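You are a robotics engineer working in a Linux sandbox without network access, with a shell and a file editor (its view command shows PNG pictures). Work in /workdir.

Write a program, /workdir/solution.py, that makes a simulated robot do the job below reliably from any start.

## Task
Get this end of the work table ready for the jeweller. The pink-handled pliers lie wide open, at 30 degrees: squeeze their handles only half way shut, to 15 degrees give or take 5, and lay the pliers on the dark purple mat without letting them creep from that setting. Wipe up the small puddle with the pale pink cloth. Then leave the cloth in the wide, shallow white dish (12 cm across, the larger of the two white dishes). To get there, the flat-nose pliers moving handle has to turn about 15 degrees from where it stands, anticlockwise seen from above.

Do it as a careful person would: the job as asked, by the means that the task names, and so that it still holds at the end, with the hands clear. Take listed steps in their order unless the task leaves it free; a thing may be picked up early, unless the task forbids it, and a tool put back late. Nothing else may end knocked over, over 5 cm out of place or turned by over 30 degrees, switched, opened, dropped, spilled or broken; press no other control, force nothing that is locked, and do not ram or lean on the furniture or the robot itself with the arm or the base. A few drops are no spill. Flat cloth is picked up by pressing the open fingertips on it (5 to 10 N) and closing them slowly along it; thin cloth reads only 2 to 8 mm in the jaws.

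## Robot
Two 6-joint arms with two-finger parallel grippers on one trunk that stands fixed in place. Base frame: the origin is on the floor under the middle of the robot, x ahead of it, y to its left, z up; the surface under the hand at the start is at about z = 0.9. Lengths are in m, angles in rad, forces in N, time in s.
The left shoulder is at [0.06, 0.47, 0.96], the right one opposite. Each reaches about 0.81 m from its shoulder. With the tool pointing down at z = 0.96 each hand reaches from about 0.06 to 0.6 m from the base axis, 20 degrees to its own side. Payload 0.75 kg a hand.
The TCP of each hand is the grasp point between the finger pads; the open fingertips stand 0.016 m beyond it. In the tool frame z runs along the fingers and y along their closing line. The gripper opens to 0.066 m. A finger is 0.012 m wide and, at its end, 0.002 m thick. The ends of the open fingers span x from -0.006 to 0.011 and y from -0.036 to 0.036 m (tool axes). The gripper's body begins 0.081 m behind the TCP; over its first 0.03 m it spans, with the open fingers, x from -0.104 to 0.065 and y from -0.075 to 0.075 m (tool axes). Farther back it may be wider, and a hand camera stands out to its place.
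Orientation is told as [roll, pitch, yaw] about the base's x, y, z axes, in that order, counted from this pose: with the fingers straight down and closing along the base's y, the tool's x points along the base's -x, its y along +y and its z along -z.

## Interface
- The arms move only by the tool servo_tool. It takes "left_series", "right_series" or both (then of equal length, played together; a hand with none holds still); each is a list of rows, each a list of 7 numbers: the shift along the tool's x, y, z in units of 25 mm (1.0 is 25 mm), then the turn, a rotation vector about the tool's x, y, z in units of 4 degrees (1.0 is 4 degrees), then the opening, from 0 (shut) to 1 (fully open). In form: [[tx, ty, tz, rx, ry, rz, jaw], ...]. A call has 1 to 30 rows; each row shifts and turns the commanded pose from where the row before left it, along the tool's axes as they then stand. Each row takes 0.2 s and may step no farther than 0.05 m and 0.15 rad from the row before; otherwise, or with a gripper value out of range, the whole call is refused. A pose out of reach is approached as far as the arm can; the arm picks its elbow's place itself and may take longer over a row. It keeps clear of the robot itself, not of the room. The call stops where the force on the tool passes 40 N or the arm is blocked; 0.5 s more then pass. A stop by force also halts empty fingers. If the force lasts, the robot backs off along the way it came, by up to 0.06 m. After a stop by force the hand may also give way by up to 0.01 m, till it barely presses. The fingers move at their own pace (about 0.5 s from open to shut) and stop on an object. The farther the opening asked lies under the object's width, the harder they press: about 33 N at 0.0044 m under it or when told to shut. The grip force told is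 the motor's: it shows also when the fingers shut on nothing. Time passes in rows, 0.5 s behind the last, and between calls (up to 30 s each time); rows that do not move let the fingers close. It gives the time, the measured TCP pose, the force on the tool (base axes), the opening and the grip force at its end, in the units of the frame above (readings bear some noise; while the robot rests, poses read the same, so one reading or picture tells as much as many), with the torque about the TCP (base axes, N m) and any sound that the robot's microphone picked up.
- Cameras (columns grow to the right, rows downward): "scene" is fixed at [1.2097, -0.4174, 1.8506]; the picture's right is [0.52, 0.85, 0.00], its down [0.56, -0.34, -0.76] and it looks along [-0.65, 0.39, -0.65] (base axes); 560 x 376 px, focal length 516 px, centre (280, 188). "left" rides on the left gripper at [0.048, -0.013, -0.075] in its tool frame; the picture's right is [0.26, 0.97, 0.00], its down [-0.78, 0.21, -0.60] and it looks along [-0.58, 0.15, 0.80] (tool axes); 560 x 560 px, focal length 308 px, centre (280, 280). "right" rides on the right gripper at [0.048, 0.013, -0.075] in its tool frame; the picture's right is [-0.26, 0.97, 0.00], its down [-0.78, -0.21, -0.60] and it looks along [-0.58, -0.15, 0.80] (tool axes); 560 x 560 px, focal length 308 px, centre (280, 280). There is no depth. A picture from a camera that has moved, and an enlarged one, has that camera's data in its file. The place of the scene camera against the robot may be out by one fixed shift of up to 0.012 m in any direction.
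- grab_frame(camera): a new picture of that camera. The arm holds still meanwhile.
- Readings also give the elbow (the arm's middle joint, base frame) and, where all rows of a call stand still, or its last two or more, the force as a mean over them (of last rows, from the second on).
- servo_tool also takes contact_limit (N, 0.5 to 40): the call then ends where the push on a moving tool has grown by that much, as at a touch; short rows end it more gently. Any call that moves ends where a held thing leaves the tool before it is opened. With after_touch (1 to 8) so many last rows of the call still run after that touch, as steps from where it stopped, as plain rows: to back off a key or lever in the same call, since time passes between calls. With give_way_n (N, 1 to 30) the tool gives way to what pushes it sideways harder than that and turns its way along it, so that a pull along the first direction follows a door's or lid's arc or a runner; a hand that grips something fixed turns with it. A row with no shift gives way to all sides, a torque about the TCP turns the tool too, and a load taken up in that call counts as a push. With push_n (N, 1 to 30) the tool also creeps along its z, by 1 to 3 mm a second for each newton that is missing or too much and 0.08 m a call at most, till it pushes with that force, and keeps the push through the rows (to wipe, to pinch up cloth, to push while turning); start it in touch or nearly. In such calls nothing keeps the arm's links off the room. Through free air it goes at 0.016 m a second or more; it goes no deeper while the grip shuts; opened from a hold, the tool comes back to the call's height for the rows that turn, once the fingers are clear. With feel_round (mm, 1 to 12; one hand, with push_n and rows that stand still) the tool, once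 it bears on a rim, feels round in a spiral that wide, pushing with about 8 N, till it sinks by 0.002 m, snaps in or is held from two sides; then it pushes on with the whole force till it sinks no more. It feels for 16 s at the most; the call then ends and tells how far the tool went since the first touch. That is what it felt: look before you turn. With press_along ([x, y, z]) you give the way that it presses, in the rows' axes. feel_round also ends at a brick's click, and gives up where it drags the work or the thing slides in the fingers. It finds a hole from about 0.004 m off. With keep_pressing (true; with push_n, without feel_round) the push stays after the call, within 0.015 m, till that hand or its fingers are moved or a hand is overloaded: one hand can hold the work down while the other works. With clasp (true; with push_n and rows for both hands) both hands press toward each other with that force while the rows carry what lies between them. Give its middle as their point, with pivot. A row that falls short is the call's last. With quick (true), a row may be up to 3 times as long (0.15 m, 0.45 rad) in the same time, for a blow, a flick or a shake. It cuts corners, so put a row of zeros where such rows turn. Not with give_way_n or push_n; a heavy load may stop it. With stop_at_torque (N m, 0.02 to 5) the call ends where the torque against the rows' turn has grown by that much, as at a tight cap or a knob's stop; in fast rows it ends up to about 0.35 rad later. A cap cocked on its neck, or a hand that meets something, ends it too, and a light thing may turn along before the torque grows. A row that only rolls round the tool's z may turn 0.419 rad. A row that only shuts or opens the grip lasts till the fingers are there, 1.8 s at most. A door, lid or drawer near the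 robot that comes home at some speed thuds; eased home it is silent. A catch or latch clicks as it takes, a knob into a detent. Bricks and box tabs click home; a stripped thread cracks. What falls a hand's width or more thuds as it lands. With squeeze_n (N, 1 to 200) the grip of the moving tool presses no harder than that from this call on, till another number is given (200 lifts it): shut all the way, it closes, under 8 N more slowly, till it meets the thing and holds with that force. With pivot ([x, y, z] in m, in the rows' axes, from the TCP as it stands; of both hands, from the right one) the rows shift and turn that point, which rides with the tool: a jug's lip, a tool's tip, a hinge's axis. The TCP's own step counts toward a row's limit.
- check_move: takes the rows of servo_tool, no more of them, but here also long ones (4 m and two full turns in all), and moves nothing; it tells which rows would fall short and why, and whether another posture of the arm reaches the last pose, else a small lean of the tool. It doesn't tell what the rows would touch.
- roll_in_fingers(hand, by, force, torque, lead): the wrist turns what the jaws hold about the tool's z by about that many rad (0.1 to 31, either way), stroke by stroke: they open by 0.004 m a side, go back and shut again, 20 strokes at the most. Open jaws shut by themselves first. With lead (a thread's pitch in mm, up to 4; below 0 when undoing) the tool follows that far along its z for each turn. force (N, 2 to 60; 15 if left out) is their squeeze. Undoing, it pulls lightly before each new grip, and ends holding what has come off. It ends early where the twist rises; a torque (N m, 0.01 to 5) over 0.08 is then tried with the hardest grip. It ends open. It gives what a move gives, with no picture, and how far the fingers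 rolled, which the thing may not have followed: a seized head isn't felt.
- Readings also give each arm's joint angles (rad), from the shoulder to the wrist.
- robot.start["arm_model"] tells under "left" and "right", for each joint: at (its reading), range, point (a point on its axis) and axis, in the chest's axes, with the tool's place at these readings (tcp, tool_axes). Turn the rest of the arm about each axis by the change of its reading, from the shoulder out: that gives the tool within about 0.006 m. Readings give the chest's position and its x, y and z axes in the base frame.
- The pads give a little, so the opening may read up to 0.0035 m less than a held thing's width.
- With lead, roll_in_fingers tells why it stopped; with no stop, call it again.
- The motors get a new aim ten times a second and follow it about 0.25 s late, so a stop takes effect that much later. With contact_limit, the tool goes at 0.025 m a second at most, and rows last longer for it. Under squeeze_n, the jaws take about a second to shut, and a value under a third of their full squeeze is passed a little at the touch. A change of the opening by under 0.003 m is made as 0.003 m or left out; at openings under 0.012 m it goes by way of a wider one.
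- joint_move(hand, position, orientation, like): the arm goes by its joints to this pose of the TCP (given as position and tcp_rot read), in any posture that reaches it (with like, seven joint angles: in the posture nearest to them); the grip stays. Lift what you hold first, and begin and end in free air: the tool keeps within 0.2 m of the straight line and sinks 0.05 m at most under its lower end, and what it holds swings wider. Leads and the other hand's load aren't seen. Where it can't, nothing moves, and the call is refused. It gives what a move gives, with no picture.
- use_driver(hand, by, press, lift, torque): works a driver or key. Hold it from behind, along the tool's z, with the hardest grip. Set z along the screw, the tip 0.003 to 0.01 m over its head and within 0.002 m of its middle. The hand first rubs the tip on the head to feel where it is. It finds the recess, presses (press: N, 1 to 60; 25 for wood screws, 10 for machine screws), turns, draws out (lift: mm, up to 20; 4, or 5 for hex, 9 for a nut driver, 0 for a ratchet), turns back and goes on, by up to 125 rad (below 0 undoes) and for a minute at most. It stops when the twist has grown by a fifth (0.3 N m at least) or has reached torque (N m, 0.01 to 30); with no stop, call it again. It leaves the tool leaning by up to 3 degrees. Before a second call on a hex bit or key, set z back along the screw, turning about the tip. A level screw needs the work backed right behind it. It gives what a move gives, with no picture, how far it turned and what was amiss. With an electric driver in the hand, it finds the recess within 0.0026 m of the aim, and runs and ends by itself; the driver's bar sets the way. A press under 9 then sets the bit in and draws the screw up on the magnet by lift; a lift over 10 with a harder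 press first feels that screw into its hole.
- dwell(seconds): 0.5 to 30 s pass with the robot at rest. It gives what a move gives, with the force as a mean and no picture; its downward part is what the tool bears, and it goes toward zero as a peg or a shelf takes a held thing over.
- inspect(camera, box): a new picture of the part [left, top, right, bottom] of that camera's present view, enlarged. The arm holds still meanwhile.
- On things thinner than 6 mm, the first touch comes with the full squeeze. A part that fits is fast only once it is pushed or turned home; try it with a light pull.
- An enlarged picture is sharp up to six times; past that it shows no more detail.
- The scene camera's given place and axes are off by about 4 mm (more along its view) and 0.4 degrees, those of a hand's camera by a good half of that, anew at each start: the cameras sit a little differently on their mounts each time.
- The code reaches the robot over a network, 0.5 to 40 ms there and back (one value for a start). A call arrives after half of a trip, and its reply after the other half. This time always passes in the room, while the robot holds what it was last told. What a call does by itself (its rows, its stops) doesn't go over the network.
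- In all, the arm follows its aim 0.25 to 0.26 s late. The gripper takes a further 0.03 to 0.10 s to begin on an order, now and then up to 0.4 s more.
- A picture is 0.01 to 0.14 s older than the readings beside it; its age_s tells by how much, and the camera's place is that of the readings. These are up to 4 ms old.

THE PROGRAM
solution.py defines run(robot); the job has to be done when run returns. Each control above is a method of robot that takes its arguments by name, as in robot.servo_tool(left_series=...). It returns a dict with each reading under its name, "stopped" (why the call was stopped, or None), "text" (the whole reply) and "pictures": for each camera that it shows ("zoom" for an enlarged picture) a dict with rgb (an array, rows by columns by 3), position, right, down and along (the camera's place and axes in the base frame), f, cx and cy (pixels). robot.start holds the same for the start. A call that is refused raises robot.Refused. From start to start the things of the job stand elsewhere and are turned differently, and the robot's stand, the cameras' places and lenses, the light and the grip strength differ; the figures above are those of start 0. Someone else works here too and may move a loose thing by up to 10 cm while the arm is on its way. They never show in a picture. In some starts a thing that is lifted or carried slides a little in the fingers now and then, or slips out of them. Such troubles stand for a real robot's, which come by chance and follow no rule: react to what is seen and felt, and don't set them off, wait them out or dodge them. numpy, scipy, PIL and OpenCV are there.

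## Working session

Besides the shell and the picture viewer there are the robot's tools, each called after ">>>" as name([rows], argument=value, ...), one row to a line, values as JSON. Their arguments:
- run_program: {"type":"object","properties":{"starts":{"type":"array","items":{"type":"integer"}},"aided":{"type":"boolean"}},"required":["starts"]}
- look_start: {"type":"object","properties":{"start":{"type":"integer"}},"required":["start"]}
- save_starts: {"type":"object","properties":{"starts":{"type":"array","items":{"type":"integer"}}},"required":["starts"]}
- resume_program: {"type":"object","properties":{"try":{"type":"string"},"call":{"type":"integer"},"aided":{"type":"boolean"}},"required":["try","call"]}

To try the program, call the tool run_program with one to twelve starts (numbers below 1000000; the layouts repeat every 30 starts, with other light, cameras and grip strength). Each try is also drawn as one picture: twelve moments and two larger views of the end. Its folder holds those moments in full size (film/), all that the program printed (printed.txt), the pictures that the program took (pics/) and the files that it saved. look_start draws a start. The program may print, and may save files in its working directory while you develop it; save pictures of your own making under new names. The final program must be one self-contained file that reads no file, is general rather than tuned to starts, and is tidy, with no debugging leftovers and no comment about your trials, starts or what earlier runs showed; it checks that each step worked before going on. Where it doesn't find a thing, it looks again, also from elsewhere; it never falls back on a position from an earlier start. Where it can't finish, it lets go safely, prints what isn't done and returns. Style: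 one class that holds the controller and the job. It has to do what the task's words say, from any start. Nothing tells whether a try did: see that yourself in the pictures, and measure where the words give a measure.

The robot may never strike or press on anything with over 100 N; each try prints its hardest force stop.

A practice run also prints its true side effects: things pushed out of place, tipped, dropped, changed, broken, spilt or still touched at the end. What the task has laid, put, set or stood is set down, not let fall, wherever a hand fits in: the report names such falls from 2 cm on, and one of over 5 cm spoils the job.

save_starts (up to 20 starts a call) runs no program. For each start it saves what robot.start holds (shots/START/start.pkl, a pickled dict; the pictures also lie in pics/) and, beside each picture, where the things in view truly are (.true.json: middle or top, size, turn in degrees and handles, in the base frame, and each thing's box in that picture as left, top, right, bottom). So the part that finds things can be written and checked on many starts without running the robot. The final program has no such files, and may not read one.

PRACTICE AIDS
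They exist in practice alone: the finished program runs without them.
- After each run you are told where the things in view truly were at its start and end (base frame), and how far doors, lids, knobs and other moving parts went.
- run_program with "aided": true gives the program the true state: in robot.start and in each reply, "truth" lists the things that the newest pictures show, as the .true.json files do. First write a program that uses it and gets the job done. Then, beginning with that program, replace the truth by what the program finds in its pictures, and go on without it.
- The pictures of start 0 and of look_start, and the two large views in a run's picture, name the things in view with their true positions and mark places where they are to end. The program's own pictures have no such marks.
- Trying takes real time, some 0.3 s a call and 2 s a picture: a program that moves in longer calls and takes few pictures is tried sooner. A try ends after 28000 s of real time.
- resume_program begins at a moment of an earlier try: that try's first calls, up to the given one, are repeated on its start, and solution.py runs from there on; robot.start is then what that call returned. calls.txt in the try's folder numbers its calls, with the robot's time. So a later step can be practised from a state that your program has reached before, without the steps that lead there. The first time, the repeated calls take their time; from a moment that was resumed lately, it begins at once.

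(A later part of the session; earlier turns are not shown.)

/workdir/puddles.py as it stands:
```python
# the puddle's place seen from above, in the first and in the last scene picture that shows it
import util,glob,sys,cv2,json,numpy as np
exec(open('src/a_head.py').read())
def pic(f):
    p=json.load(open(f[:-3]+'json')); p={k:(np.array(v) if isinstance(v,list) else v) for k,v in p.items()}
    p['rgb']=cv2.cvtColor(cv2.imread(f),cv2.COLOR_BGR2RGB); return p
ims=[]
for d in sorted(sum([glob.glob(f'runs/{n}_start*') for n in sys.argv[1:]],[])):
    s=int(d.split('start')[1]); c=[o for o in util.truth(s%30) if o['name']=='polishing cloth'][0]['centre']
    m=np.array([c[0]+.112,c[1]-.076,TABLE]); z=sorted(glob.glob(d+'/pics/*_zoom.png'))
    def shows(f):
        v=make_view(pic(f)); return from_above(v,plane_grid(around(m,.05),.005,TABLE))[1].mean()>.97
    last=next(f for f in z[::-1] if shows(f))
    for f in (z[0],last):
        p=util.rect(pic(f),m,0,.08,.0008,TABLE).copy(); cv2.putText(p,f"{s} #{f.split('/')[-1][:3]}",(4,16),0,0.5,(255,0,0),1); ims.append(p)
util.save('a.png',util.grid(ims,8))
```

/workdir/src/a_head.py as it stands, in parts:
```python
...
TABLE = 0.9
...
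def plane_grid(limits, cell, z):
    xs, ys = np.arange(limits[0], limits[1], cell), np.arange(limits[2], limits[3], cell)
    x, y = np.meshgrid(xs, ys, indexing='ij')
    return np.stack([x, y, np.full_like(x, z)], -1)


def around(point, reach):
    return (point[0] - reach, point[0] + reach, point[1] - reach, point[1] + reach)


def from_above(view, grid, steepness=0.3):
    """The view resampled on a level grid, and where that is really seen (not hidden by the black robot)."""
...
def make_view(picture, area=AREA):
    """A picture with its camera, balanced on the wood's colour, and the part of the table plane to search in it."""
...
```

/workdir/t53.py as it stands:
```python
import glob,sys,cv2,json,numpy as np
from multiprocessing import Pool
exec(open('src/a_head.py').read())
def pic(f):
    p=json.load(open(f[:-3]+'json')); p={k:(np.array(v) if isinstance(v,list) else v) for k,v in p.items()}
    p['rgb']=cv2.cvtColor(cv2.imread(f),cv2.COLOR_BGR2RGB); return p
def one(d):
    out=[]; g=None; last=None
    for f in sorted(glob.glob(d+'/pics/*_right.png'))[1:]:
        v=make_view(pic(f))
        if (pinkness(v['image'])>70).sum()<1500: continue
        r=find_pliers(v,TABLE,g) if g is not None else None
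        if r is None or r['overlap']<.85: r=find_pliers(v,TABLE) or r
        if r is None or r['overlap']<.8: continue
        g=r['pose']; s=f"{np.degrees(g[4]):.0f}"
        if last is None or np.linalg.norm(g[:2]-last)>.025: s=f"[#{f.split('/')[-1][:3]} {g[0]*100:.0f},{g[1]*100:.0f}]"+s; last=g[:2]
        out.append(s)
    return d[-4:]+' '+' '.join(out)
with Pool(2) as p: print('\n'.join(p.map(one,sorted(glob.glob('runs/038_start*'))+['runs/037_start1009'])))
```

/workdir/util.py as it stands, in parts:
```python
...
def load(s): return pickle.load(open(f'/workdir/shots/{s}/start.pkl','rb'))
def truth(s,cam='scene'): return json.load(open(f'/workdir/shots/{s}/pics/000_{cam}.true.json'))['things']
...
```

View /workdir/v/a.png

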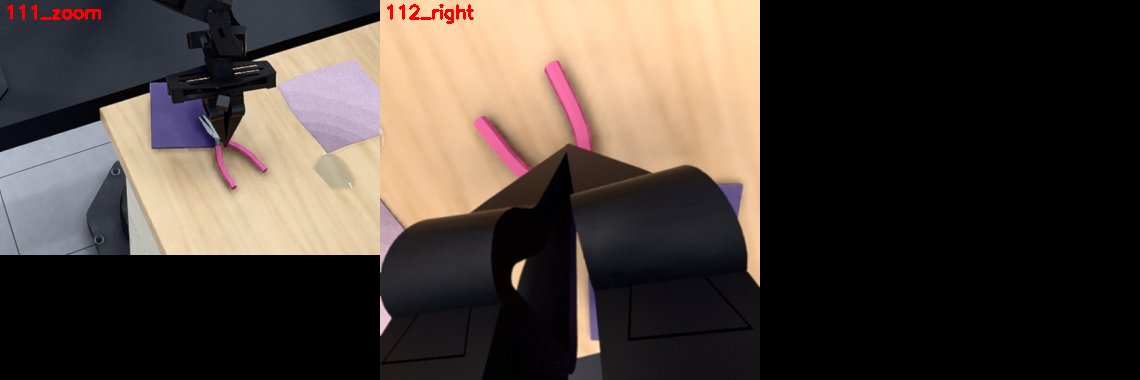

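```bash
cd /workdir && grep -n "#" solution.py | grep -iv "^[0-9]*: *# ----" | grep -i "start\b\|trial\|run \|earlier\|debug\|todo\|test" | cut -c1-140; grep -n "^import\|^from\|^class\|^def run\|print(" solution.py | cut -c1-120; grep -c "pickle\|open(\|truth" solution.py
```

```text
6:import heapq
8:import cv2
9:import numpy as np
10:from scipy import ndimage
11:from scipy.spatial.transform import Rotation
625:class Job:
1528:            print(f'Stopped: {trouble}. Not done: {"; ".join(name for _, name in steps) or "drawing the arms in"}.'
1531:            print('Done: the pliers lie half shut on the mat, the table is dry and the cloth is in the dish.')
1534:def run(robot):
0
```

>>> run_program(starts=[1020,1021,1022,1023,1024,1025,1026,1027,1028,1029], aided=false)

```text
start 1020: the program ran to its end; ended at 306 s after 200 calls; force stops 0; side effects: none; picture: runs/039_start1020/film.png
truly, at the start (base frame, m): flat-nose pliers moving handle middle [0.504, -0.031, 0.905], turned to 30.0 degrees (shut 0.0, open 30.0); flat-nose pliers middle [0.483, -0.067, 0.905], turned -37.0 degrees; bead mat top [0.323, -0.19, 0.904], turned 123.0 degrees; polishing cloth middle [0.388, 0.106, 0.901], its own corners [[0.461, 0.185, 0.902], [0.314, 0.179, 0.902], [0.316, 0.032, 0.901], [0.463, 0.039, 0.901]], 100% lying open; drip dish top [0.627, 0.277, 0.904], turned -106.0 degrees; plain ring middle [0.42, 0.23, 0.903], turned 180.0 degrees; plain ring middle [0.47, 0.23, 0.903], turned 180.0 degrees; ring reducing press ram middle [0.47, 0.41, 1.037], slid to -0.0 (shut 0.0, open 0.046); ring reducing press lever middle [0.5, 0.384, 1.203], turned to -0.0 degrees (shut 0.0, open 65.0); drip dish middle [0.627, 0.277, 0.911], turned -106.0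 degrees; bead mat middle [0.323, -0.19, 0.902], turned 123.0 degrees
truly, at the end (base frame, m): flat-nose pliers moving handle middle [0.33, -0.167, 0.909], turned to 16.9 degrees (shut 0.0, open 30.0); flat-nose pliers middle [0.312, -0.198, 0.909], turned -48.0 degrees; bead mat top [0.323, -0.19, 0.904], turned 123.0 degrees; polishing cloth middle [0.636, 0.276, 0.918], its own corners [[0.61, 0.256, 0.905], [0.603, 0.275, 0.913], [0.665, 0.299, 0.905], [0.675, 0.283, 0.908]], 27% lying open; drip dish top [0.627, 0.277, 0.904], turned -106.0 degrees; ring reducing press ram middle [0.47, 0.41, 1.037], slid to -0.0 (shut 0.0, open 0.046); ring reducing press lever middle [0.5, 0.384, 1.203], turned to -0.0 degrees (shut 0.0, open 65.0); bead mat middle [0.323, -0.19, 0.902], turned 123.0 degrees; plain ring middle [0.42, 0.23, 0.903], turned 180.0 degrees; bead sorting tray middle [0.605, 0.48, 0.91], turned 180.0 degrees; plain ring middle [0.47, 0.23, 0.903], turned 180.0 degrees
truly, parts that move: flat-nose pliers moving handle turns from 0 (shut) to 30 (open) degrees: 30 at the start, 15.3 to 30 on the way, 16.9 at the end; ring reducing press ram slides from 0 (shut) to 46 (open) mm: -0 at the start, -0 to -0 on the way, -0 at the end; ring reducing press lever turns from 0 (shut) to 65 (open) degrees: -0 at the start, -0 to -0 on the way, -0 at the end; composing table clasps drawer slides from 0 (shut) to 668 (open) mm: 0 at the start, 0 to 0 on the way, 0 at the end; composing table chains drawer slides from 0 (shut) to 668 (open) mm: 0 at the start, 0 to 0 on the way, 0 at the end
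Done: the pliers lie half shut on the mat, the table is dry and the cloth is in the dish.

start 1021: the program ran to its end; ended at 351 s after 242 calls; force stops 0; side effects: none; picture: runs/039_start1021/film.png
truly, at the start (base frame, m): flat-nose pliers moving handle middle [0.57, -0.167, 0.905], turned to 30.0 degrees (shut 0.0, open 30.0); flat-nose pliers middle [0.534, -0.147, 0.905], turned -126.0 degrees; bead mat top [0.389, -0.212, 0.904], turned 10.0 degrees; polishing cloth middle [0.438, 0.006, 0.901], its own corners [[0.511, 0.085, 0.902], [0.364, 0.079, 0.902], [0.366, -0.068, 0.901], [0.513, -0.061, 0.901]], 100% lying open; drip dish top [0.607, 0.149, 0.904], turned 177.0 degrees; bead mat middle [0.389, -0.212, 0.902], turned 10.0 degrees; plain ring middle [0.47, 0.13, 0.903], turned 180.0 degrees; plain ring middle [0.52, 0.13, 0.903], turned 180.0 degrees; ring reducing press ram middle [0.52, 0.31, 1.037], slid to -0.0 (shut 0.0, open 0.046); ring reducing press lever middle [0.55, 0.284, 1.203], turned to -0.0 degrees (shut 0.0, open 65.0); drip dish middle [0.607, 0.149, 0.911], turned 177.0 degrees
truly, at the end (base frame, m): flat-nose pliers moving handle middle [0.405, -0.226, 0.909], turned to 12.9 degrees (shut 0.0, open 30.0); flat-nose pliers middle [0.383, -0.201, 0.909], turned -161.0 degrees; bead mat top [0.388, -0.216, 0.904], turned 10.0 degrees; polishing cloth middle [0.609, 0.145, 0.918], its own corners [[0.595, 0.18, 0.905], [0.581, 0.141, 0.905], [0.634, 0.131, 0.908], [0.63, 0.147, 0.91]], 27% lying open; drip dish top [0.607, 0.149, 0.904], turned 177.0 degrees; ring reducing press ram middle [0.52, 0.31, 1.037], slid to -0.0 (shut 0.0, open 0.046); ring reducing press lever middle [0.55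, 0.284, 1.203], turned to -0.0 degrees (shut 0.0, open 65.0); bead mat middle [0.388, -0.216, 0.902], turned 10.0 degrees
truly, parts that move: flat-nose pliers moving handle turns from 0 (shut) to 30 (open) degrees: 30 at the start, 10 to 30 on the way, 12.9 at the end; ring reducing press ram slides from 0 (shut) to 46 (open) mm: -0 at the start, -0 to -0 on the way, -0 at the end; ring reducing press lever turns from 0 (shut) to 65 (open) degrees: -0 at the start, -0 to -0 on the way, -0 at the end
Done: the pliers lie half shut on the mat, the table is dry and the cloth is in the dish.

start 1022: the program ran to its end; ended at 263 s after 186 calls; force stops 0; side effects: none; picture: runs/039_start1022/film.png
truly, at the start (base frame, m): flat-nose pliers moving handle middle [0.537, -0.062, 0.905], turned to 30.0 degrees (shut 0.0, open 30.0); flat-nose pliers middle [0.497, -0.075, 0.905], turned -78.0 degrees; bead mat top [0.307, -0.158, 0.904], turned 128.0 degrees; polishing cloth middle [0.388, 0.106, 0.901], its own corners [[0.461, 0.185, 0.902], [0.314, 0.179, 0.902], [0.316, 0.032, 0.901], [0.463, 0.039, 0.901]], 100% lying open; drip dish top [0.593, 0.232, 0.904], turned -1.0 degrees; plain ring middle [0.42, 0.23, 0.903], turned 180.0 degrees; plain ring middle [0.47, 0.23, 0.903], turned 180.0 degrees; bead mat middle [0.307, -0.158, 0.902], turned 128.0 degrees; ring reducing press ram middle [0.47, 0.41, 1.037], slid to -0.0 (shut 0.0, open 0.046); drip dish middle [0.593, 0.232, 0.911], turned -1.0 degrees; ring reducing press lever middle [0.5, 0.384, 1.203], turned to -0.0 degrees (shut 0.0, open 65.0)
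truly, at the end (base frame, m): flat-nose pliers moving handle middle [0.305, -0.135, 0.909], turned to 13.1 degrees (shut 0.0, open 30.0); flat-nose pliers middle [0.292, -0.166, 0.909], turned -44.0 degrees; bead mat top [0.306, -0.158, 0.904], turned 128.0 degrees; polishing cloth middle [0.606, 0.231, 0.919], its own corners [[0.617, 0.238, 0.905], [0.558, 0.203, 0.907], [0.605, 0.208, 0.909], [0.642, 0.232, 0.908]], 23% lying open; drip dish top [0.593, 0.232, 0.904], turned -1.0 degrees; ring reducing press ram middle [0.47, 0.41, 1.037], slid to -0.0 (shut 0.0, open 0.046); ring reducing press lever middle [0.5, 0.384, 1.203], turned to -0.0 degrees (shut 0.0, open 65.0); plain ring middle [0.42, 0.23, 0.903], turned 180.0 degrees; bead sorting tray middle [0.605, 0.48, 0.91], turned 180.0 degrees; plain ring middle [0.47, 0.23, 0.903], turned 180.0 degrees; bead mat middle [0.306, -0.158, 0.902], turned 128.0 degrees
truly, parts that move: flat-nose pliers moving handle turns from 0 (shut) to 30 (open) degrees: 30 at the start, 9 to 30 on the way, 13.1 at the end; ring reducing press ram slides from 0 (shut) to 46 (open) mm: -0 at the start, -0 to -0 on the way, -0 at the end; ring reducing press lever turns from 0 (shut) to 65 (open) degrees: -0 at the start, -0 to -0 on the way, -0 at the end; composing table clasps drawer slides from 0 (shut) to 668 (open) mm: 0 at the start, 0 to 0 on the way, 0 at the end; composing table chains drawer slides from 0 (shut) to 668 (open) mm: 0 at the start, 0 to 0 on the way, 0 at the end
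Done: the pliers lie half shut on the mat, the table is dry and the cloth is in the dish.

start 1023: the program ran to its end; ended at 245 s after 165 calls; force stops 0; side effects: none; picture: runs/039_start1023/film.png
truly, at the start (base frame, m): flat-nose pliers moving handle middle [0.529, -0.133, 0.905], turned to 30.0 degrees (shut 0.0, open 30.0); flat-nose pliers middle [0.495, -0.156, 0.905], turned -62.0 degrees; bead mat top [0.325, -0.293, 0.904], turned 174.0 degrees; polishing cloth middle [0.388, 0.006, 0.901], its own corners [[0.461, 0.085, 0.902], [0.314, 0.079, 0.902], [0.316, -0.068, 0.901], [0.463, -0.061, 0.901]], 100% lying open; drip dish top [0.581, 0.148, 0.904], turned 158.0 degrees; bead mat middle [0.325, -0.293, 0.902], turned 174.0 degrees; plain ring middle [0.42, 0.13, 0.903], turned 180.0 degrees; plain ring middle [0.47, 0.13, 0.903], turned 180.0 degrees; ring reducing press ram middle [0.47, 0.31, 1.037], slid to -0.0 (shut 0.0, open 0.046); ring reducing press lever middle [0.5, 0.284, 1.203], turned to -0.0 degrees (shut 0.0, open 65.0); drip dish middle [0.581, 0.148, 0.911], turned 158.0 degrees; glass bead middle [0.571, 0.323, 0.909], turned 161.0 degrees; glass bead middle [0.57, 0.339, 0.909], turned -178.0 degrees; glass bead middle [0.589, 0.321, 0.909], turned 176.0 degrees; glass bead middle [0.59, 0.338, 0.909], turned 156.0 degrees; glass bead middle [0.571, 0.363, 0.909], turned 157.0 degrees
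truly, at the end (base frame, m): flat-nose pliers moving handle middle [0.312, -0.271, 0.909], turned to 14.7 degrees (shut 0.0, open 30.0); flat-nose pliers middle [0.324, -0.304, 0.909], turned 1.0 degrees; bead mat top [0.325, -0.292, 0.904], turned 174.0 degrees; polishing cloth middle [0.579, 0.151, 0.918], its own corners [[0.614, 0.189, 0.911], [0.553, 0.12, 0.905], [0.626, 0.135, 0.905], [0.571, 0.163, 0.906]], 26% lying open; drip dish top [0.581, 0.148, 0.904], turned 158.0 degrees; ring reducing press ram middle [0.47, 0.31, 1.037], slid to -0.0 (shut 0.0, open 0.046); bead mat middle [0.325, -0.292, 0.902], turned 174.0 degrees; ring reducing press lever middle [0.5, 0.284, 1.203], turned to -0.0 degrees (shut 0.0, open 65.0); glass bead middle [0.57, 0.455, 0.909], turned -175.0 degrees; glass bead middle [0.571, 0.438, 0.909], turned 175.0 degrees; glass bead middle [0.57, 0.421, 0.909], turned -161.0 degrees; glass bead middle [0.57, 0.396, 0.909], turned -177.0 degrees; glass bead middle [0.571, 0.38, 0.909], turned -161.0 degrees; glass bead middle [0.59, 0.437, 0.909], turned 166.0 degrees; glass bead middle [0.589, 0.421, 0.909], turned -163.0 degrees; glass bead middle [0.571, 0.363, 0.909], turned 157.0 degrees
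truly, parts that move: flat-nose pliers moving handle turns from 0 (shut) to 30 (open) degrees: 30 at the start, 14.7 to 30 on the way, 14.7 at the end; ring reducing press ram slides from 0 (shut) to 46 (open) mm: -0 at the start, -0 to -0 on the way, -0 at the end; ring reducing press lever turns from 0 (shut) to 65 (open) degrees: -0 at the start, -0 to -0 on the way, -0 at the end
Done: the pliers lie half shut on the mat, the table is dry and the cloth is in the dish.

start 1024: the program ran to its end; ended at 280 s after 188 calls; force stops 0; side effects: none; picture: runs/039_start1024/film.png
truly, at the start (base frame, m): flat-nose pliers moving handle middle [0.543, -0.238, 0.905], turned to 30.0 degrees (shut 0.0, open 30.0); flat-nose pliers middle [0.505, -0.222, 0.905], turned -119.0 degrees; bead mat top [0.36, -0.264, 0.904], turned 7.0 degrees; polishing cloth middle [0.388, -0.043, 0.901], its own corners [[0.461, 0.035, 0.902], [0.314, 0.029, 0.902], [0.316, -0.118, 0.901], [0.463, -0.111, 0.901]], 100% lying open; drip dish top [0.565, 0.126, 0.904], turned 176.0 degrees; plain ring middle [0.42, 0.08, 0.903], turned -180.0 degrees; plain ring middle [0.47, 0.08, 0.903], turned -180.0 degrees; bead mat middle [0.36, -0.264, 0.902], turned 7.0 degrees; ring reducing press ram middle [0.47, 0.26, 1.037], slid to -0.0 (shut 0.0, open 0.046); ring reducing press lever middle [0.5, 0.234, 1.203], turned to -0.0 degrees (shut 0.0, open 65.0); drip dish middle [0.565, 0.126, 0.911], turned 176.0 degrees; glass bead middle [0.571, 0.273, 0.909], turned 161.0 degrees; glass bead middle [0.57, 0.289, 0.909], turned -178.0 degrees; glass bead middle [0.589, 0.272, 0.909], turned 176.0 degrees; glass bead middle [0.59, 0.288, 0.909], turned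 156.0 degrees; glass bead middle [0.621, 0.272, 0.909], turned 171.0 degrees
truly, at the end (base frame, m): flat-nose pliers moving handle middle [0.337, -0.251, 0.909], turned to 11.9 degrees (shut 0.0, open 30.0); flat-nose pliers middle [0.358, -0.277, 0.909], turned 15.0 degrees; bead mat top [0.358, -0.268, 0.904], turned 8.0 degrees; polishing cloth middle [0.57, 0.122, 0.917], its own corners [[0.587, 0.158, 0.905], [0.52, 0.116, 0.908], [0.593, 0.059, 0.916], [0.58, 0.122, 0.905]], 31% lying open; drip dish top [0.565, 0.126, 0.904], turned 176.0 degrees; bead mat middle [0.358, -0.268, 0.902], turned 8.0 degrees; ring reducing press ram middle [0.47, 0.26, 1.037], slid to -0.0 (shut 0.0, open 0.046); ring reducing press lever middle [0.5, 0.234, 1.203], turned to -0.0 degrees (shut 0.0, open 65.0); glass bead middle [0.589, 0.405, 0.909], turned 163.0 degrees; glass bead middle [0.621, 0.405, 0.909], turned -177.0 degrees; glass bead middle [0.589, 0.33, 0.909], turned 174.0 degrees; glass bead middle [0.62, 0.389, 0.909], turned 163.0 degrees; bead sorting tray middle [0.605, 0.33, 0.91], turned 180.0 degrees; glass bead middle [0.571, 0.273, 0.909], turned 161.0 degrees; glass bead middle [0.621, 0.348, 0.909], turned 165.0 degrees; glass bead middle [0.639, 0.389, 0.909], turned 157.0 degrees
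truly, parts that move: flat-nose pliers moving handle turns from 0 (shut) to 30 (open) degrees: 30 at the start, 11.9 to 30 on the way, 11.9 at the end; ring reducing press ram slides from 0 (shut) to 46 (open) mm: -0 at the start, -0 to -0 on the way, -0 at the end; ring reducing press lever turns from 0 (shut) to 65 (open) degrees: -0 at the start, -0 to -0 on the way, -0 at the end
Done: the pliers lie half shut on the mat, the table is dry and the cloth is in the dish.

start 1025: the program ran to its end; ended at 276 s after 182 calls; force stops 0; side effects: none; picture: runs/039_start1025/film.png
truly, at the start (base frame, m): flat-nose pliers moving handle middle [0.532, -0.159, 0.905], turned to 30.0 degrees (shut 0.0, open 30.0); flat-nose pliers middle [0.49, -0.164, 0.905], turned -90.0 degrees; bead mat top [0.345, -0.273, 0.904], turned 176.0 degrees; polishing cloth middle [0.388, 0.006, 0.901], its own corners [[0.461, 0.085, 0.902], [0.314, 0.079, 0.902], [0.316, -0.068, 0.901], [0.463, -0.061, 0.901]], 100% lying open; drip dish top [0.612, 0.122, 0.904], turned -82.0 degrees; plain ring middle [0.42, 0.13, 0.903], turned 180.0 degrees; plain ring middle [0.47, 0.13, 0.903], turned 180.0 degrees; bead mat middle [0.345, -0.273, 0.902], turned 176.0 degrees; ring reducing press ram middle [0.47, 0.31, 1.037], slid to -0.0 (shut 0.0, open 0.046); ring reducing press lever middle [0.5, 0.284, 1.203], turned to -0.0 degrees (shut 0.0, open 65.0); drip dish middle [0.612, 0.122, 0.911], turned -82.0 degrees; glass bead middle [0.571, 0.323, 0.909], turned 161.0 degrees; glass bead middle [0.57, 0.339, 0.909], turned -178.0 degrees; glass bead middle [0.589, 0.321, 0.909], turned 176.0 degrees; glass bead middle [0.59, 0.338, 0.909], turned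 156.0 degrees; glass bead middle [0.571, 0.363, 0.909], turned 157.0 degrees
truly, at the end (base frame, m): flat-nose pliers moving handle middle [0.332, -0.256, 0.909], turned to 16.0 degrees (shut 0.0, open 30.0); flat-nose pliers middle [0.346, -0.288, 0.909], turned 4.0 degrees; bead mat top [0.345, -0.273, 0.904], turned 176.0 degrees; polishing cloth middle [0.62, 0.118, 0.918], its own corners [[0.643, 0.113, 0.906], [0.574, 0.102, 0.908], [0.615, 0.069, 0.912], [0.626, 0.116, 0.907]], 26% lying open; drip dish top [0.612, 0.122, 0.904], turned -82.0 degrees; ring reducing press ram middle [0.47, 0.31, 1.037], slid to -0.0 (shut 0.0, open 0.046); bead mat middle [0.345, -0.273, 0.902], turned 176.0 degrees; ring reducing press lever middle [0.5, 0.284, 1.203], turned to -0.0 degrees (shut 0.0, open 65.0); glass bead middle [0.57, 0.421, 0.909], turned -161.0 degrees; glass bead middle [0.57, 0.396, 0.909], turned -177.0 degrees; glass bead middle [0.571, 0.38, 0.909], turned -161.0 degrees; glass bead middle [0.571, 0.363, 0.909], turned 157.0 degrees; glass bead middle [0.59, 0.397, 0.909], turned -159.0 degrees; glass bead middle [0.589, 0.38, 0.909], turned 174.0 degrees; glass bead middle [0.57, 0.339, 0.909], turned -178.0 degrees; glass bead middle [0.571, 0.323, 0.909], turned 161.0 degrees
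truly, parts that move: flat-nose pliers moving handle turns from 0 (shut) to 30 (open) degrees: 30 at the start, 15 to 30 on the way, 16 at the end; ring reducing press ram slides from 0 (shut) to 46 (open) mm: -0 at the start, -0 to -0 on the way, -0 at the end; ring reducing press lever turns from 0 (shut) to 65 (open) degrees: -0 at the start, -0 to -0 on the way, -0 at the end
Done: the pliers lie half shut on the mat, the table is dry and the cloth is in the dish.

start 1026: the program ran to its end; ended at 283 s after 198 calls; force stops 0; side effects: none; picture: runs/039_start1026/film.png
truly, at the start (base frame, m): flat-nose pliers moving handle middle [0.502, -0.123, 0.905], turned to 30.0 degrees (shut 0.0, open 30.0); flat-nose pliers middle [0.491, -0.162, 0.905], turned -23.0 degrees; bead mat top [0.305, -0.284, 0.904], turned 4.0 degrees; polishing cloth middle [0.388, 0.007, 0.901], its own corners [[0.461, 0.085, 0.902], [0.314, 0.079, 0.902], [0.316, -0.068, 0.901], [0.463, -0.061, 0.901]], 100% lying open; drip dish top [0.622, 0.138, 0.904], turned -17.0 degrees; bead mat middle [0.305, -0.284, 0.902], turned 4.0 degrees; plain ring middle [0.42, 0.13, 0.903], turned -180.0 degrees; plain ring middle [0.47, 0.13, 0.903], turned -180.0 degrees; ring reducing press ram middle [0.47, 0.31, 1.037], slid to -0.0 (shut 0.0, open 0.046); ring reducing press lever middle [0.5, 0.284, 1.203], turned to -0.0 degrees (shut 0.0, open 65.0); drip dish middle [0.622, 0.138, 0.911], turned -17.0 degrees; glass bead middle [0.571, 0.323, 0.909], turned 161.0 degrees
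truly, at the end (base frame, m): flat-nose pliers moving handle middle [0.29, -0.268, 0.909], turned to 17.0 degrees (shut 0.0, open 30.0); flat-nose pliers middle [0.308, -0.299, 0.909], turned 13.0 degrees; bead mat top [0.306, -0.287, 0.904], turned 5.0 degrees; polishing cloth middle [0.631, 0.134, 0.919], its own corners [[0.645, 0.159, 0.905], [0.609, 0.132, 0.914], [0.635, 0.097, 0.905], [0.646, 0.102, 0.906]], 28% lying open; drip dish top [0.622, 0.138, 0.904], turned -17.0 degrees; ring reducing press ram middle [0.47, 0.31, 1.037], slid to -0.0 (shut 0.0, open 0.046); bead mat middle [0.306, -0.287, 0.902], turned 5.0 degrees; ring reducing press lever middle [0.5, 0.284, 1.203], turned to -0.0 degrees (shut 0.0, open 65.0); glass bead middle [0.57, 0.421, 0.909], turned -161.0 degrees; glass bead middle [0.57, 0.396, 0.909], turned -177.0 degrees; glass bead middle [0.57, 0.381, 0.909], turned -161.0 degrees; glass bead middle [0.571, 0.364, 0.909], turned 157.0 degrees; glass bead middle [0.59, 0.398, 0.909], turned -159.0 degrees; glass bead middle [0.589, 0.38, 0.909], turned 174.0 degrees; glass bead middle [0.57, 0.339, 0.909], turned -178.0 degrees; glass bead middle [0.621, 0.455, 0.909], turned -177.0 degrees
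truly, parts that move: flat-nose pliers moving handle turns from 0 (shut) to 30 (open) degrees: 30 at the start, 15.4 to 30 on the way, 17 at the end; ring reducing press ram slides from 0 (shut) to 46 (open) mm: -0 at the start, -0 to -0 on the way, -0 at the end; ring reducing press lever turns from 0 (shut) to 65 (open) degrees: -0 at the start, -0 to -0 on the way, -0 at the end
Done: the pliers lie half shut on the mat, the table is dry and the cloth is in the dish.

start 1027: the program ran to its end; ended at 238 s after 166 calls; force stops 0; side effects: none; picture: runs/039_start1027/film.png
truly, at the start (base frame, m): flat-nose pliers moving handle middle [0.501, -0.179, 0.905], turned to 30.0 degrees (shut 0.0, open 30.0); flat-nose pliers middle [0.491, -0.219, 0.905], turned -21.0 degrees; bead mat top [0.31, -0.317, 0.904], turned 58.0 degrees; polishing cloth middle [0.388, -0.044, 0.901], its own corners [[0.461, 0.035, 0.902], [0.314, 0.029, 0.902], [0.316, -0.118, 0.901], [0.463, -0.111, 0.901]], 100% lying open; drip dish top [0.557, 0.101, 0.904], turned 97.0 degrees; bead mat middle [0.31, -0.317, 0.902], turned 58.0 degrees; plain ring middle [0.42, 0.08, 0.903], turned 180.0 degrees; plain ring middle [0.47, 0.08, 0.903], turned 180.0 degrees; ring reducing press ram middle [0.47, 0.26, 1.037], slid to -0.0 (shut 0.0, open 0.046); drip dish middle [0.557, 0.101, 0.911], turned 97.0 degrees; ring reducing press lever middle [0.5, 0.234, 1.203], turned to -0.0 degrees (shut 0.0, open 65.0); glass bead middle [0.571, 0.273, 0.909], turned 161.0 degrees; glass bead middle [0.57, 0.289, 0.909], turned -178.0 degrees; glass bead middle [0.589, 0.271, 0.909], turned 176.0 degrees; glass bead middle [0.59, 0.288, 0.909], turned 156.0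 degrees
truly, at the end (base frame, m): flat-nose pliers moving handle middle [0.289, -0.324, 0.909], turned to 13.1 degrees (shut 0.0, open 30.0); flat-nose pliers middle [0.323, -0.326, 0.909], turned 64.0 degrees; bead mat top [0.31, -0.317, 0.904], turned 58.0 degrees; polishing cloth middle [0.561, 0.109, 0.915], its own corners [[0.535, 0.108, 0.905], [0.545, 0.105, 0.91], [0.544, 0.056, 0.905], [0.557, 0.111, 0.909]], 26% lying open; drip dish top [0.557, 0.101, 0.904], turned 97.0 degrees; bead mat middle [0.31, -0.317, 0.902], turned 58.0 degrees; ring reducing press ram middle [0.47, 0.26, 1.037], slid to -0.0 (shut 0.0, open 0.046); ring reducing press lever middle [0.5, 0.234, 1.203], turned to -0.0 degrees (shut 0.0, open 65.0); glass bead middle [0.571, 0.33, 0.909], turned -161.0 degrees; glass bead middle [0.571, 0.313, 0.909], turned 157.0 degrees; glass bead middle [0.57, 0.289, 0.909], turned -178.0 degrees; bead sorting tray middle [0.605, 0.33, 0.91], turned 180.0 degrees; glass bead middle [0.571, 0.273, 0.909], turned 161.0 degrees; glass bead middle [0.59, 0.288, 0.909], turned 156.0 degrees; glass bead middle [0.589, 0.271, 0.909], turned 176.0 degrees
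truly, parts that move: flat-nose pliers moving handle turns from 0 (shut) to 30 (open) degrees: 30 at the start, 13.1 to 30 on the way, 13.1 at the end; ring reducing press ram slides from 0 (shut) to 46 (open) mm: -0 at the start, -0 to -0 on the way, -0 at the end; ring reducing press lever turns from 0 (shut) to 65 (open) degrees: -0 at the start, -0 to -0 on the way, -0 at the end
Done: the pliers lie half shut on the mat, the table is dry and the cloth is in the dish.

start 1028: the program ran to its end; ended at 269 s after 180 calls; force stops 0; side effects: none; picture: runs/039_start1028/film.png
truly, at the start (base frame, m): flat-nose pliers moving handle middle [0.529, -0.136, 0.905], turned to 30.0 degrees (shut 0.0, open 30.0); flat-nose pliers middle [0.498, -0.164, 0.905], turned -55.0 degrees; bead mat top [0.332, -0.229, 0.904], turned 81.0 degrees; polishing cloth middle [0.388, 0.006, 0.901], its own corners [[0.461, 0.085, 0.902], [0.314, 0.079, 0.902], [0.316, -0.068, 0.901], [0.463, -0.061, 0.901]], 100% lying open; drip dish top [0.575, 0.215, 0.904], turned 179.0 degrees; plain ring middle [0.42, 0.13, 0.903], turned 180.0 degrees; bead mat middle [0.332, -0.229, 0.902], turned 81.0 degrees; plain ring middle [0.47, 0.13, 0.903], turned 180.0 degrees; ring reducing press ram middle [0.47, 0.31, 1.037], slid to -0.0 (shut 0.0, open 0.046); ring reducing press lever middle [0.5, 0.284, 1.203], turned to -0.0 degrees (shut 0.0, open 65.0); drip dish middle [0.575, 0.215, 0.911], turned 179.0 degrees; glass bead middle [0.571, 0.323, 0.909], turned 161.0 degrees
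truly, at the end (base frame, m): flat-nose pliers moving handle middle [0.349, -0.215, 0.909], turned to 18.3 degrees (shut 0.0, open 30.0); flat-nose pliers middle [0.315, -0.227, 0.909], turned -89.0 degrees; bead mat top [0.328, -0.23, 0.904], turned 81.0 degrees; polishing cloth middle [0.573, 0.211, 0.918], its own corners [[0.578, 0.208, 0.905], [0.556, 0.186, 0.905], [0.576, 0.168, 0.908], [0.586, 0.222, 0.906]], 28% lying open; drip dish top [0.575, 0.215, 0.904], turned 179.0 degrees; ring reducing press ram middle [0.47, 0.31, 1.037], slid to -0.0 (shut 0.0, open 0.046); ring reducing press lever middle [0.5, 0.284, 1.203], turned to -0.0 degrees (shut 0.0, open 65.0); bead mat middle [0.328, -0.23, 0.902], turned 81.0 degrees; glass bead middle [0.571, 0.438, 0.909], turned 175.0 degrees; glass bead middle [0.57, 0.396, 0.909], turned -177.0 degrees; glass bead middle [0.589, 0.421, 0.909], turned -163.0 degrees; glass bead middle [0.59, 0.397, 0.909], turned -159.0 degrees; glass bead middle [0.589, 0.38, 0.909], turned 174.0 degrees; glass bead middle [0.571, 0.323, 0.909], turned 161.0 degrees; bead sorting tray middle [0.605, 0.38, 0.91], turned 180.0 degrees; glass bead middle [0.621, 0.398, 0.909], turned 165.0 degrees
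truly, parts that move: flat-nose pliers moving handle turns from 0 (shut) to 30 (open) degrees: 30 at the start, 14.6 to 30 on the way, 18.3 at the end; ring reducing press ram slides from 0 (shut) to 46 (open) mm: -0 at the start, -0 to -0 on the way, -0 at the end; ring reducing press lever turns from 0 (shut) to 65 (open) degrees: -0 at the start, -0 to -0 on the way, -0 at the end
Done: the pliers lie half shut on the mat, the table is dry and the cloth is in the dish.

start 1029: the program ran to its end; ended at 265 s after 178 calls; force stops 0; side effects: none; picture: runs/039_start1029/film.png
truly, at the start (base frame, m): flat-nose pliers moving handle middle [0.599, -0.179, 0.905], turned to 30.0 degrees (shut 0.0, open 30.0); flat-nose pliers middle [0.56, -0.165, 0.905], turned -117.0 degrees; bead mat top [0.357, -0.294, 0.904], turned -5.0 degrees; polishing cloth middle [0.438, 0.006, 0.901], its own corners [[0.511, 0.085, 0.902], [0.364, 0.079, 0.902], [0.366, -0.068, 0.901], [0.513, -0.061, 0.901]], 100% lying open; drip dish top [0.641, 0.16, 0.904], turned 45.0 degrees; bead mat middle [0.357, -0.294, 0.902], turned -5.0 degrees; plain ring middle [0.47, 0.13, 0.903], turned 180.0 degrees; plain ring middle [0.52, 0.13, 0.903], turned 180.0 degrees; ring reducing press ram middle [0.52, 0.31, 1.037], slid to -0.0 (shut 0.0, open 0.046); ring reducing press lever middle [0.55, 0.284, 1.203], turned to -0.0 degrees (shut 0.0, open 65.0); drip dish middle [0.641, 0.16, 0.911], turned 45.0 degrees
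truly, at the end (base frame, m): flat-nose pliers moving handle middle [0.339, -0.277, 0.909], turned to 15.3 degrees (shut 0.0, open 30.0); flat-nose pliers middle [0.353, -0.309, 0.909], turned 3.0 degrees; bead mat top [0.356, -0.297, 0.904], turned -5.0 degrees; polishing cloth middle [0.651, 0.152, 0.922], its own corners [[0.67, 0.189, 0.905], [0.637, 0.16, 0.911], [0.679, 0.105, 0.927], [0.668, 0.148, 0.911]], 26% lying open; drip dish top [0.641, 0.16, 0.904], turned 45.0 degrees; bead mat middle [0.356, -0.297, 0.902], turned -5.0 degrees; ring reducing press ram middle [0.52, 0.31, 1.037], slid to -0.0 (shut 0.0, open 0.046); ring reducing press lever middle [0.55, 0.284, 1.203], turned to -0.0 degrees (shut 0.0, open 65.0)
truly, parts that move: flat-nose pliers moving handle turns from 0 (shut) to 30 (open) degrees: 30 at the start, 14.7 to 30 on the way, 15.3 at the end; ring reducing press ram slides from 0 (shut) to 46 (open) mm: -0 at the start, -0 to -0 on the way, -0 at the end; ring reducing press lever turns from 0 (shut) to 65 (open) degrees: -0 at the start, -0 to -0 on the way, -0 at the end
Done: the pliers lie half shut on the mat, the table is dry and the cloth is in the dish.
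```

```bash
cd /workdir && ls && wc -l solution.py && python3 puddles.py 039 && cat t53.py
```

```text
__pycache__
devbase.py
e1.py
e2.py
e3.py
e4.py
e5.py
e6.py
e7.py
ed.py
endpics.py
ends.py
exp.py
exp_draw.py
exp_full.py
exp_pliers.py
exp_spread.py
final.py
lg.sh
looks.pkl
mk.sh
pics
pud.pkl
puddles.py
reg.py
res.py
runs
shots
solution.py
solution_037.py
sq.sh
src
src_v1
start0
t1.py
t10.py
t11.py
t12.py
t13.py
t14.py
t15.py
t16.py
t17.py
t18.py
t19.py
t2.py
t20.py
t21.py
t22.py
t23.py
t24.py
t25.py
t26.py
t27.py
t28.py
t29.py
t3.py
t30.py
t31.py
t32.py
t33.py
t34.py
t35.py
t36.py
t37.py
t38.py
t39.py
t4.py
t40.py
t41.py
t42.py
t43.py
t44.py
t45.py
t46.py
t47.py
t48.py
t49.py
t5.py
t50.py
t51.py
t52.py
t53.py
t6.py
t7.py
t8.py
t9.py
util.py
v
1535 solution.pyTraceback (most recent call last):
  File "/workdir/puddles.py", line 13, in <module>
    last=next(f for f in z[::-1] if shows(f))
StopIteration
```

```bash
cd /workdir && cat puddles.py; echo ------; cat ends.py; echo ------; cat t53.py; echo -----; ls runs | tail -30; ls runs/039* | head -50
```

```text
# the puddle's place seen from above, in the first and in the last scene picture that shows it
import util,glob,sys,cv2,json,numpy as np
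exec(open('src/a_head.py').read())
def pic(f):
    p=json.load(open(f[:-3]+'json')); p={k:(np.array(v) if isinstance(v,list) else v) for k,v in p.items()}
    p['rgb']=cv2.cvtColor(cv2.imread(f),cv2.COLOR_BGR2RGB); return p
ims=[]
for d in sorted(sum([glob.glob(f'runs/{n}_start*') for n in sys.argv[1:]],[])):
    s=int(d.split('start')[1]); c=[o for o in util.truth(s%30) if o['name']=='polishing cloth'][0]['centre']
    m=np.array([c[0]+.112,c[1]-.076,TABLE]); z=sorted(glob.glob(d+'/pics/*_zoom.png'))
    def shows(f):
        v=make_view(pic(f)); return from_above(v,plane_grid(around(m,.05),.005,TABLE))[1].mean()>.97
    last=next(f for f in z[::-1] if shows(f))
    for f in (z[0],last):
        p=util.rect(pic(f),m,0,.08,.0008,TABLE).copy(); cv2.putText(p,f"{s} #{f.split('/')[-1][:3]}",(4,16),0,0.5,(255,0,0),1); ims.append(p)
util.save('a.png',util.grid(ims,8))
------
# per try: the table before, and the last enlarged picture that shows puddle place and dish
import util,glob,sys,cv2,numpy as np
ims=[]
for d in sorted(glob.glob(f'runs/{sys.argv[1]}_start*')):
    z=sorted(glob.glob(d+'/pics/*_zoom.png'))
    for f in (z[0],z[-3]):
        p=cv2.cvtColor(cv2.imread(f),cv2.COLOR_BGR2RGB); s=min(400/p.shape[1],300/p.shape[0])
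        p=cv2.resize(p,None,fx=s,fy=s,interpolation=cv2.INTER_AREA).copy(); cv2.putText(p,d.split('start')[1],(4,18),0,0.6,(255,0,0),2); ims.append(p)
util.save('a.png',util.grid(ims,4))
------
import glob,sys,cv2,json,numpy as np
from multiprocessing import Pool
exec(open('src/a_head.py').read())
def pic(f):
    p=json.load(open(f[:-3]+'json')); p={k:(np.array(v) if isinstance(v,list) else v) for k,v in p.items()}
    p['rgb']=cv2.cvtColor(cv2.imread(f),cv2.COLOR_BGR2RGB); return p
def one(d):
    out=[]; g=None; last=None
    for f in sorted(glob.glob(d+'/pics/*_right.png'))[1:]:
        v=make_view(pic(f))
        if (pinkness(v['image'])>70).sum()<1500: continue
        r=find_pliers(v,TABLE,g) if g is not None else None
        if r is None or r['overlap']<.85: r=find_pliers(v,TABLE) or r
        if r is None or r['overlap']<.8: continue
        g=r['pose']; s=f"{np.degrees(g[4]):.0f}"
        if last is None or np.linalg.norm(g[:2]-last)>.025: s=f"[#{f.split('/')[-1][:3]} {g[0]*100:.0f},{g[1]*100:.0f}]"+s; last=g[:2]
        out.append(s)
    return d[-4:]+' '+' '.join(out)
with Pool(2) as p: print('\n'.join(p.map(one,sorted(glob.glob('runs/038_start*'))+['runs/037_start1009'])))
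-----
037_start1000
037_start1001
037_start1002
037_start1003
037_start1004
037_start1005
037_start1006
037_start1007
037_start1008
037_start1009
038_start1010
038_start1011
038_start1012
038_start1013
038_start1014
038_start1015
038_start1016
038_start1017
038_start1018
038_start1019
039_start1020
039_start1021
039_start1022
039_start1023
039_start1024
039_start1025
039_start1026
039_start1027
039_start1028
039_start1029
runs/039_start1020:
calls.txt
film
film.png
pics
printed.txt
solution.py

runs/039_start1021:
calls.txt
film
film.png
pics
printed.txt
solution.py

runs/039_start1022:
calls.txt
film
film.png
pics
printed.txt
solution.py

runs/039_start1023:
calls.txt
film
film.png
pics
printed.txt
solution.py

runs/039_start1024:
calls.txt
film
film.png
pics
printed.txt
solution.py

runs/039_start1025:
calls.txt
film
film.png
pics
printed.txt
solution.py

runs/039_start1026:
calls.txt
```

```bash
cd /workdir && for d in runs/039_*; do echo "$d: $(ls $d/pics/*_zoom.png 2>/dev/null | wc -l) zooms, $(ls $d/pics/*.png | wc -l) pics, $(wc -l < $d/calls.txt) calls"; cat $d/printed.txt | head -5; done; df -h /workdir | tail -1; cmp solution.py runs/039_start1020/solution.py && echo same
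```

```text
runs/039_start1020: 23 zooms, 70 pics, 200 calls
Done: the pliers lie half shut on the mat, the table is dry and the cloth is in the dish.
runs/039_start1021: 20 zooms, 75 pics, 242 calls
Done: the pliers lie half shut on the mat, the table is dry and the cloth is in the dish.
runs/039_start1022: 18 zooms, 59 pics, 186 calls
Done: the pliers lie half shut on the mat, the table is dry and the cloth is in the dish.
runs/039_start1023: 16 zooms, 55 pics, 165 calls
Done: the pliers lie half shut on the mat, the table is dry and the cloth is in the dish.
runs/039_start1024: 20 zooms, 61 pics, 188 calls
Done: the pliers lie half shut on the mat, the table is dry and the cloth is in the dish.
runs/039_start1025: 16 zooms, 58 pics, 182 calls
Done: the pliers lie half shut on the mat, the table is dry and the cloth is in the dish.
runs/039_start1026: 20 zooms, 62 pics, 198 calls
Done: the pliers lie half shut on the mat, the table is dry and the cloth is in the dish.
runs/039_start1027: 16 zooms, 52 pics, 166 calls
Done: the pliers lie half shut on the mat, the table is dry and the cloth is in the dish.
runs/039_start1028: 17 zooms, 58 pics, 180 calls
Done: the pliers lie half shut on the mat, the table is dry and the cloth is in the dish.
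runs/039_start1029: 16 zooms, 54 pics, 178 calls
Done: the pliers lie half shut on the mat, the table is dry and the cloth is in the dish.
/dev/vda        252G   13G   69G  16% /
same
```

```bash
cd /workdir && cat > t54.py <<'E'
import util,glob,sys,cv2,json,numpy as np
exec(open('src/a_head.py').read())
def pic(f):
    p=json.load(open(f[:-3]+'json')); p={k:(np.array(v) if isinstance(v,list) else v) for k,v in p.items()}
    p['rgb']=cv2.cvtColor(cv2.imread(f),cv2.COLOR_BGR2RGB); return p
for d in sorted(glob.glob('runs/039_start*')):
    s=int(d.split('start')[1]); c=[o for o in util.truth(s%30) if o['name']=='polishing cloth'][0]['centre']
    m=np.array([c[0]+.112,c[1]-.076,TABLE]); z=sorted(glob.glob(d+'/pics/*_zoom.png'))
    print(s,np.round(m,3),[ (f.split('/')[-1][:3],round(float(from_above(make_view(pic(f)),plane_grid(around(m,.05),.005,TABLE))[1].mean()),2)) for f in z])
E
python3 t54.py; sed -n 1,60p util.py
```

```text
1020 [0.5  0.03 0.9 ] [('009', 1.0), ('016', 1.0), ('030', 1.0), ('034', 1.0), ('039', 1.0), ('104', 1.0), ('109', 1.0), ('133', 0.29), ('147', 0.54), ('148', 0.35), ('152', 1.0), ('159', 0.32), ('163', 1.0), ('169', 1.0), ('174', 1.0), ('196', 1.0), ('210', 1.0), ('213', 0.09), ('223', 0.0), ('224', 0.09), ('226', 0.09), ('231', 1.0), ('232', 0.02)]
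1021 [ 0.55 -0.07  0.9 ] [('009', 1.0), ('016', 0.5), ('091', 0.29), ('096', 0.55), ('119', 0.65), ('124', 0.47), ('164', 0.45), ('170', 0.79), ('194', 0.84), ('210', 0.99), ('211', 0.79), ('214', 1.0), ('221', 1.0), ('247', 1.0), ('248', 0.81), ('252', 1.0), ('265', 0.94), ('274', 0.73), ('276', 0.63), ('277', 0.39)]
1022 [0.5  0.03 0.9 ] [('009', 1.0), ('016', 0.9), ('066', 0.92), ('071', 0.93), ('086', 0.97), ('091', 0.97), ('120', 0.92), ('125', 0.99), ('153', 0.66), ('166', 0.82), ('167', 0.69), ('171', 1.0), ('178', 1.0), ('202', 1.0), ('206', 0.98), ('215', 0.54), ('216', 0.31), ('217', 0.2)]
1023 [ 0.5   -0.069  0.9  ] [('009', 1.0), ('016', 1.0), ('081', 1.0), ('086', 1.0), ('113', 0.78), ('129', 0.95), ('130', 0.84), ('134', 1.0), ('141', 1.0), ('169', 1.0), ('170', 1.0), ('174', 1.0), ('186', 1.0), ('193', 0.75), ('194', 0.55), ('195', 0.71)]
1024 [ 0.5  -0.12  0.9 ] [('009', 1.0), ('016', 0.77), ('036', 0.95), ('040', 0.95), ('088', 0.96), ('093', 0.99), ('124', 1.0), ('139', 1.0), ('140', 1.0), ('144', 1.0), ('151', 1.0), ('155', 1.0), ('160', 1.0), ('189', 1.0), ('190', 0.82), ('194', 1.0), ('207', 1.0), ('216', 1.0), ('217', 1.0), ('218', 1.0)]
1025 [ 0.5   -0.069  0.9  ] [('009', 1.0), ('016', 1.0), ('095', 1.0), ('100', 1.0), ('131', 0.86), ('146', 0.84), ('147', 0.89), ('151', 1.0), ('158', 1.0), ('184', 1.0), ('185', 0.66), ('189', 1.0), ('202', 0.58), ('211', 0.37), ('212', 0.56), ('213', 0.59)]
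1026 [ 0.5  -0.07  0.9 ] [('009', 1.0), ('016', 1.0), ('090', 1.0), ('095', 1.0), ('125', 0.19), ('142', 0.5), ('143', 0.27), ('147', 1.0), ('154', 1.0), ('158', 1.0), ('163', 1.0), ('193', 1.0), ('194', 1.0), ('198', 1.0), ('211', 1.0), ('218', 0.8), ('220', 0.8), ('225', 1.0), ('226', 0.03), ('227', 0.16)]
1027 [ 0.5   -0.119  0.9  ] [('009', 1.0), ('016', 1.0), ('076', 1.0), ('081', 1.0), ('111', 0.86), ('127', 0.97), ('128', 0.9), ('132', 1.0), ('139', 1.0), ('167', 1.0), ('168', 0.95), ('172', 1.0), ('185', 1.0), ('193', 1.0), ('194', 0.65), ('195', 0.84)]
1028 [ 0.5  -0.07  0.9 ] [('009', 1.0), ('012', 1.0), ('021', 1.0), ('092', 1.0), ('097', 1.0), ('126', 0.83), ('142', 0.96), ('143', 0.83), ('147', 1.0), ('154', 1.0), ('184', 1.0), ('185', 1.0), ('189', 1.0), ('202', 0.77), ('210', 0.44), ('211', 0.48), ('212', 0.3)]
1029 [ 0.55 -0.07  0.9 ] [('009', 0.9), ('016', 0.91), ('081', 0.91), ('086', 0.91), ('124', 0.04), ('140', 0.15), ('141', 0.05), ('144', 0.9), ('151', 0.91), ('181', 0.92), ('182', 0.91), ('186', 0.9), ('199', 0.01), ('207', 0.18), ('208', 0.0), ('209', 0.0)]
import pickle, json, numpy as np, cv2
def load(s): return pickle.load(open(f'/workdir/shots/{s}/start.pkl','rb'))
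def truth(s,cam='scene'): return json.load(open(f'/workdir/shots/{s}/pics/000_{cam}.true.json'))['things']
def save(name,rgb): cv2.imwrite('/workdir/v/'+name, cv2.cvtColor(np.ascontiguousarray(rgb),cv2.COLOR_RGB2BGR))
def grid(ims,n):
    h=max(i.shape[0] for i in ims); w=max(i.shape[1] for i in ims)
    rows=(len(ims)+n-1)//n
    out=np.zeros((rows*h,n*w,3),np.uint8)
    for k,i in enumerate(ims):
        out[(k//n)*h:(k//n)*h+i.shape[0],(k%n)*w:(k%n)*w+i.shape[1]]=i
    return out
def proj(pic, P):
    d = np.asarray(P, float) - pic['position']
    z = d @ pic['along']
    return np.stack([pic['cx'] + pic['f'] * (d @ pic['right']) / z, pic['cy'] + pic['f'] * (d @ pic['down']) / z], -1)
def rect(pic, c, ang, half, res, z):
    n=int(2*half/res)
    a=(np.arange(n)+0.5)*res-half
    U,V=np.meshgrid(a,-a)
    P=np.stack([c[0]+U*np.cos(ang)-V*np.sin(ang), c[1]+U*np.sin(ang)+V*np.cos(ang), np.full_like(U,z)],-1)
    q=proj(pic,P).astype(np.float32)-0.5
    return cv2.remap(pic['rgb'],q[...,0],q[...,1],cv2.INTER_LINEAR)
def log(run): return pickle.load(open(f'/workdir/runs/{run}/log.pkl','rb'))
def sheet(run, name='a.png', n=4, w=400, sel=None, first=0, last=10**9):
    L=log(run); ims=[]
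    for i,(m,k,r) in enumerate(L):
        if m in('grab_frame','inspect') and first<=i<=last and (sel is None or sel(i,m,k)):
            p=list(r['pictures'].values())[-1]['rgb']
            s=w/max(p.shape[:2]); p=cv2.resize(p,None,fx=s,fy=s,interpolation=cv2.INTER_AREA).copy()
            cv2.putText(p,str(i),(4,18),0,0.6,(255,0,0),2); ims.append(p)
    save(name,grid(ims,n))
```

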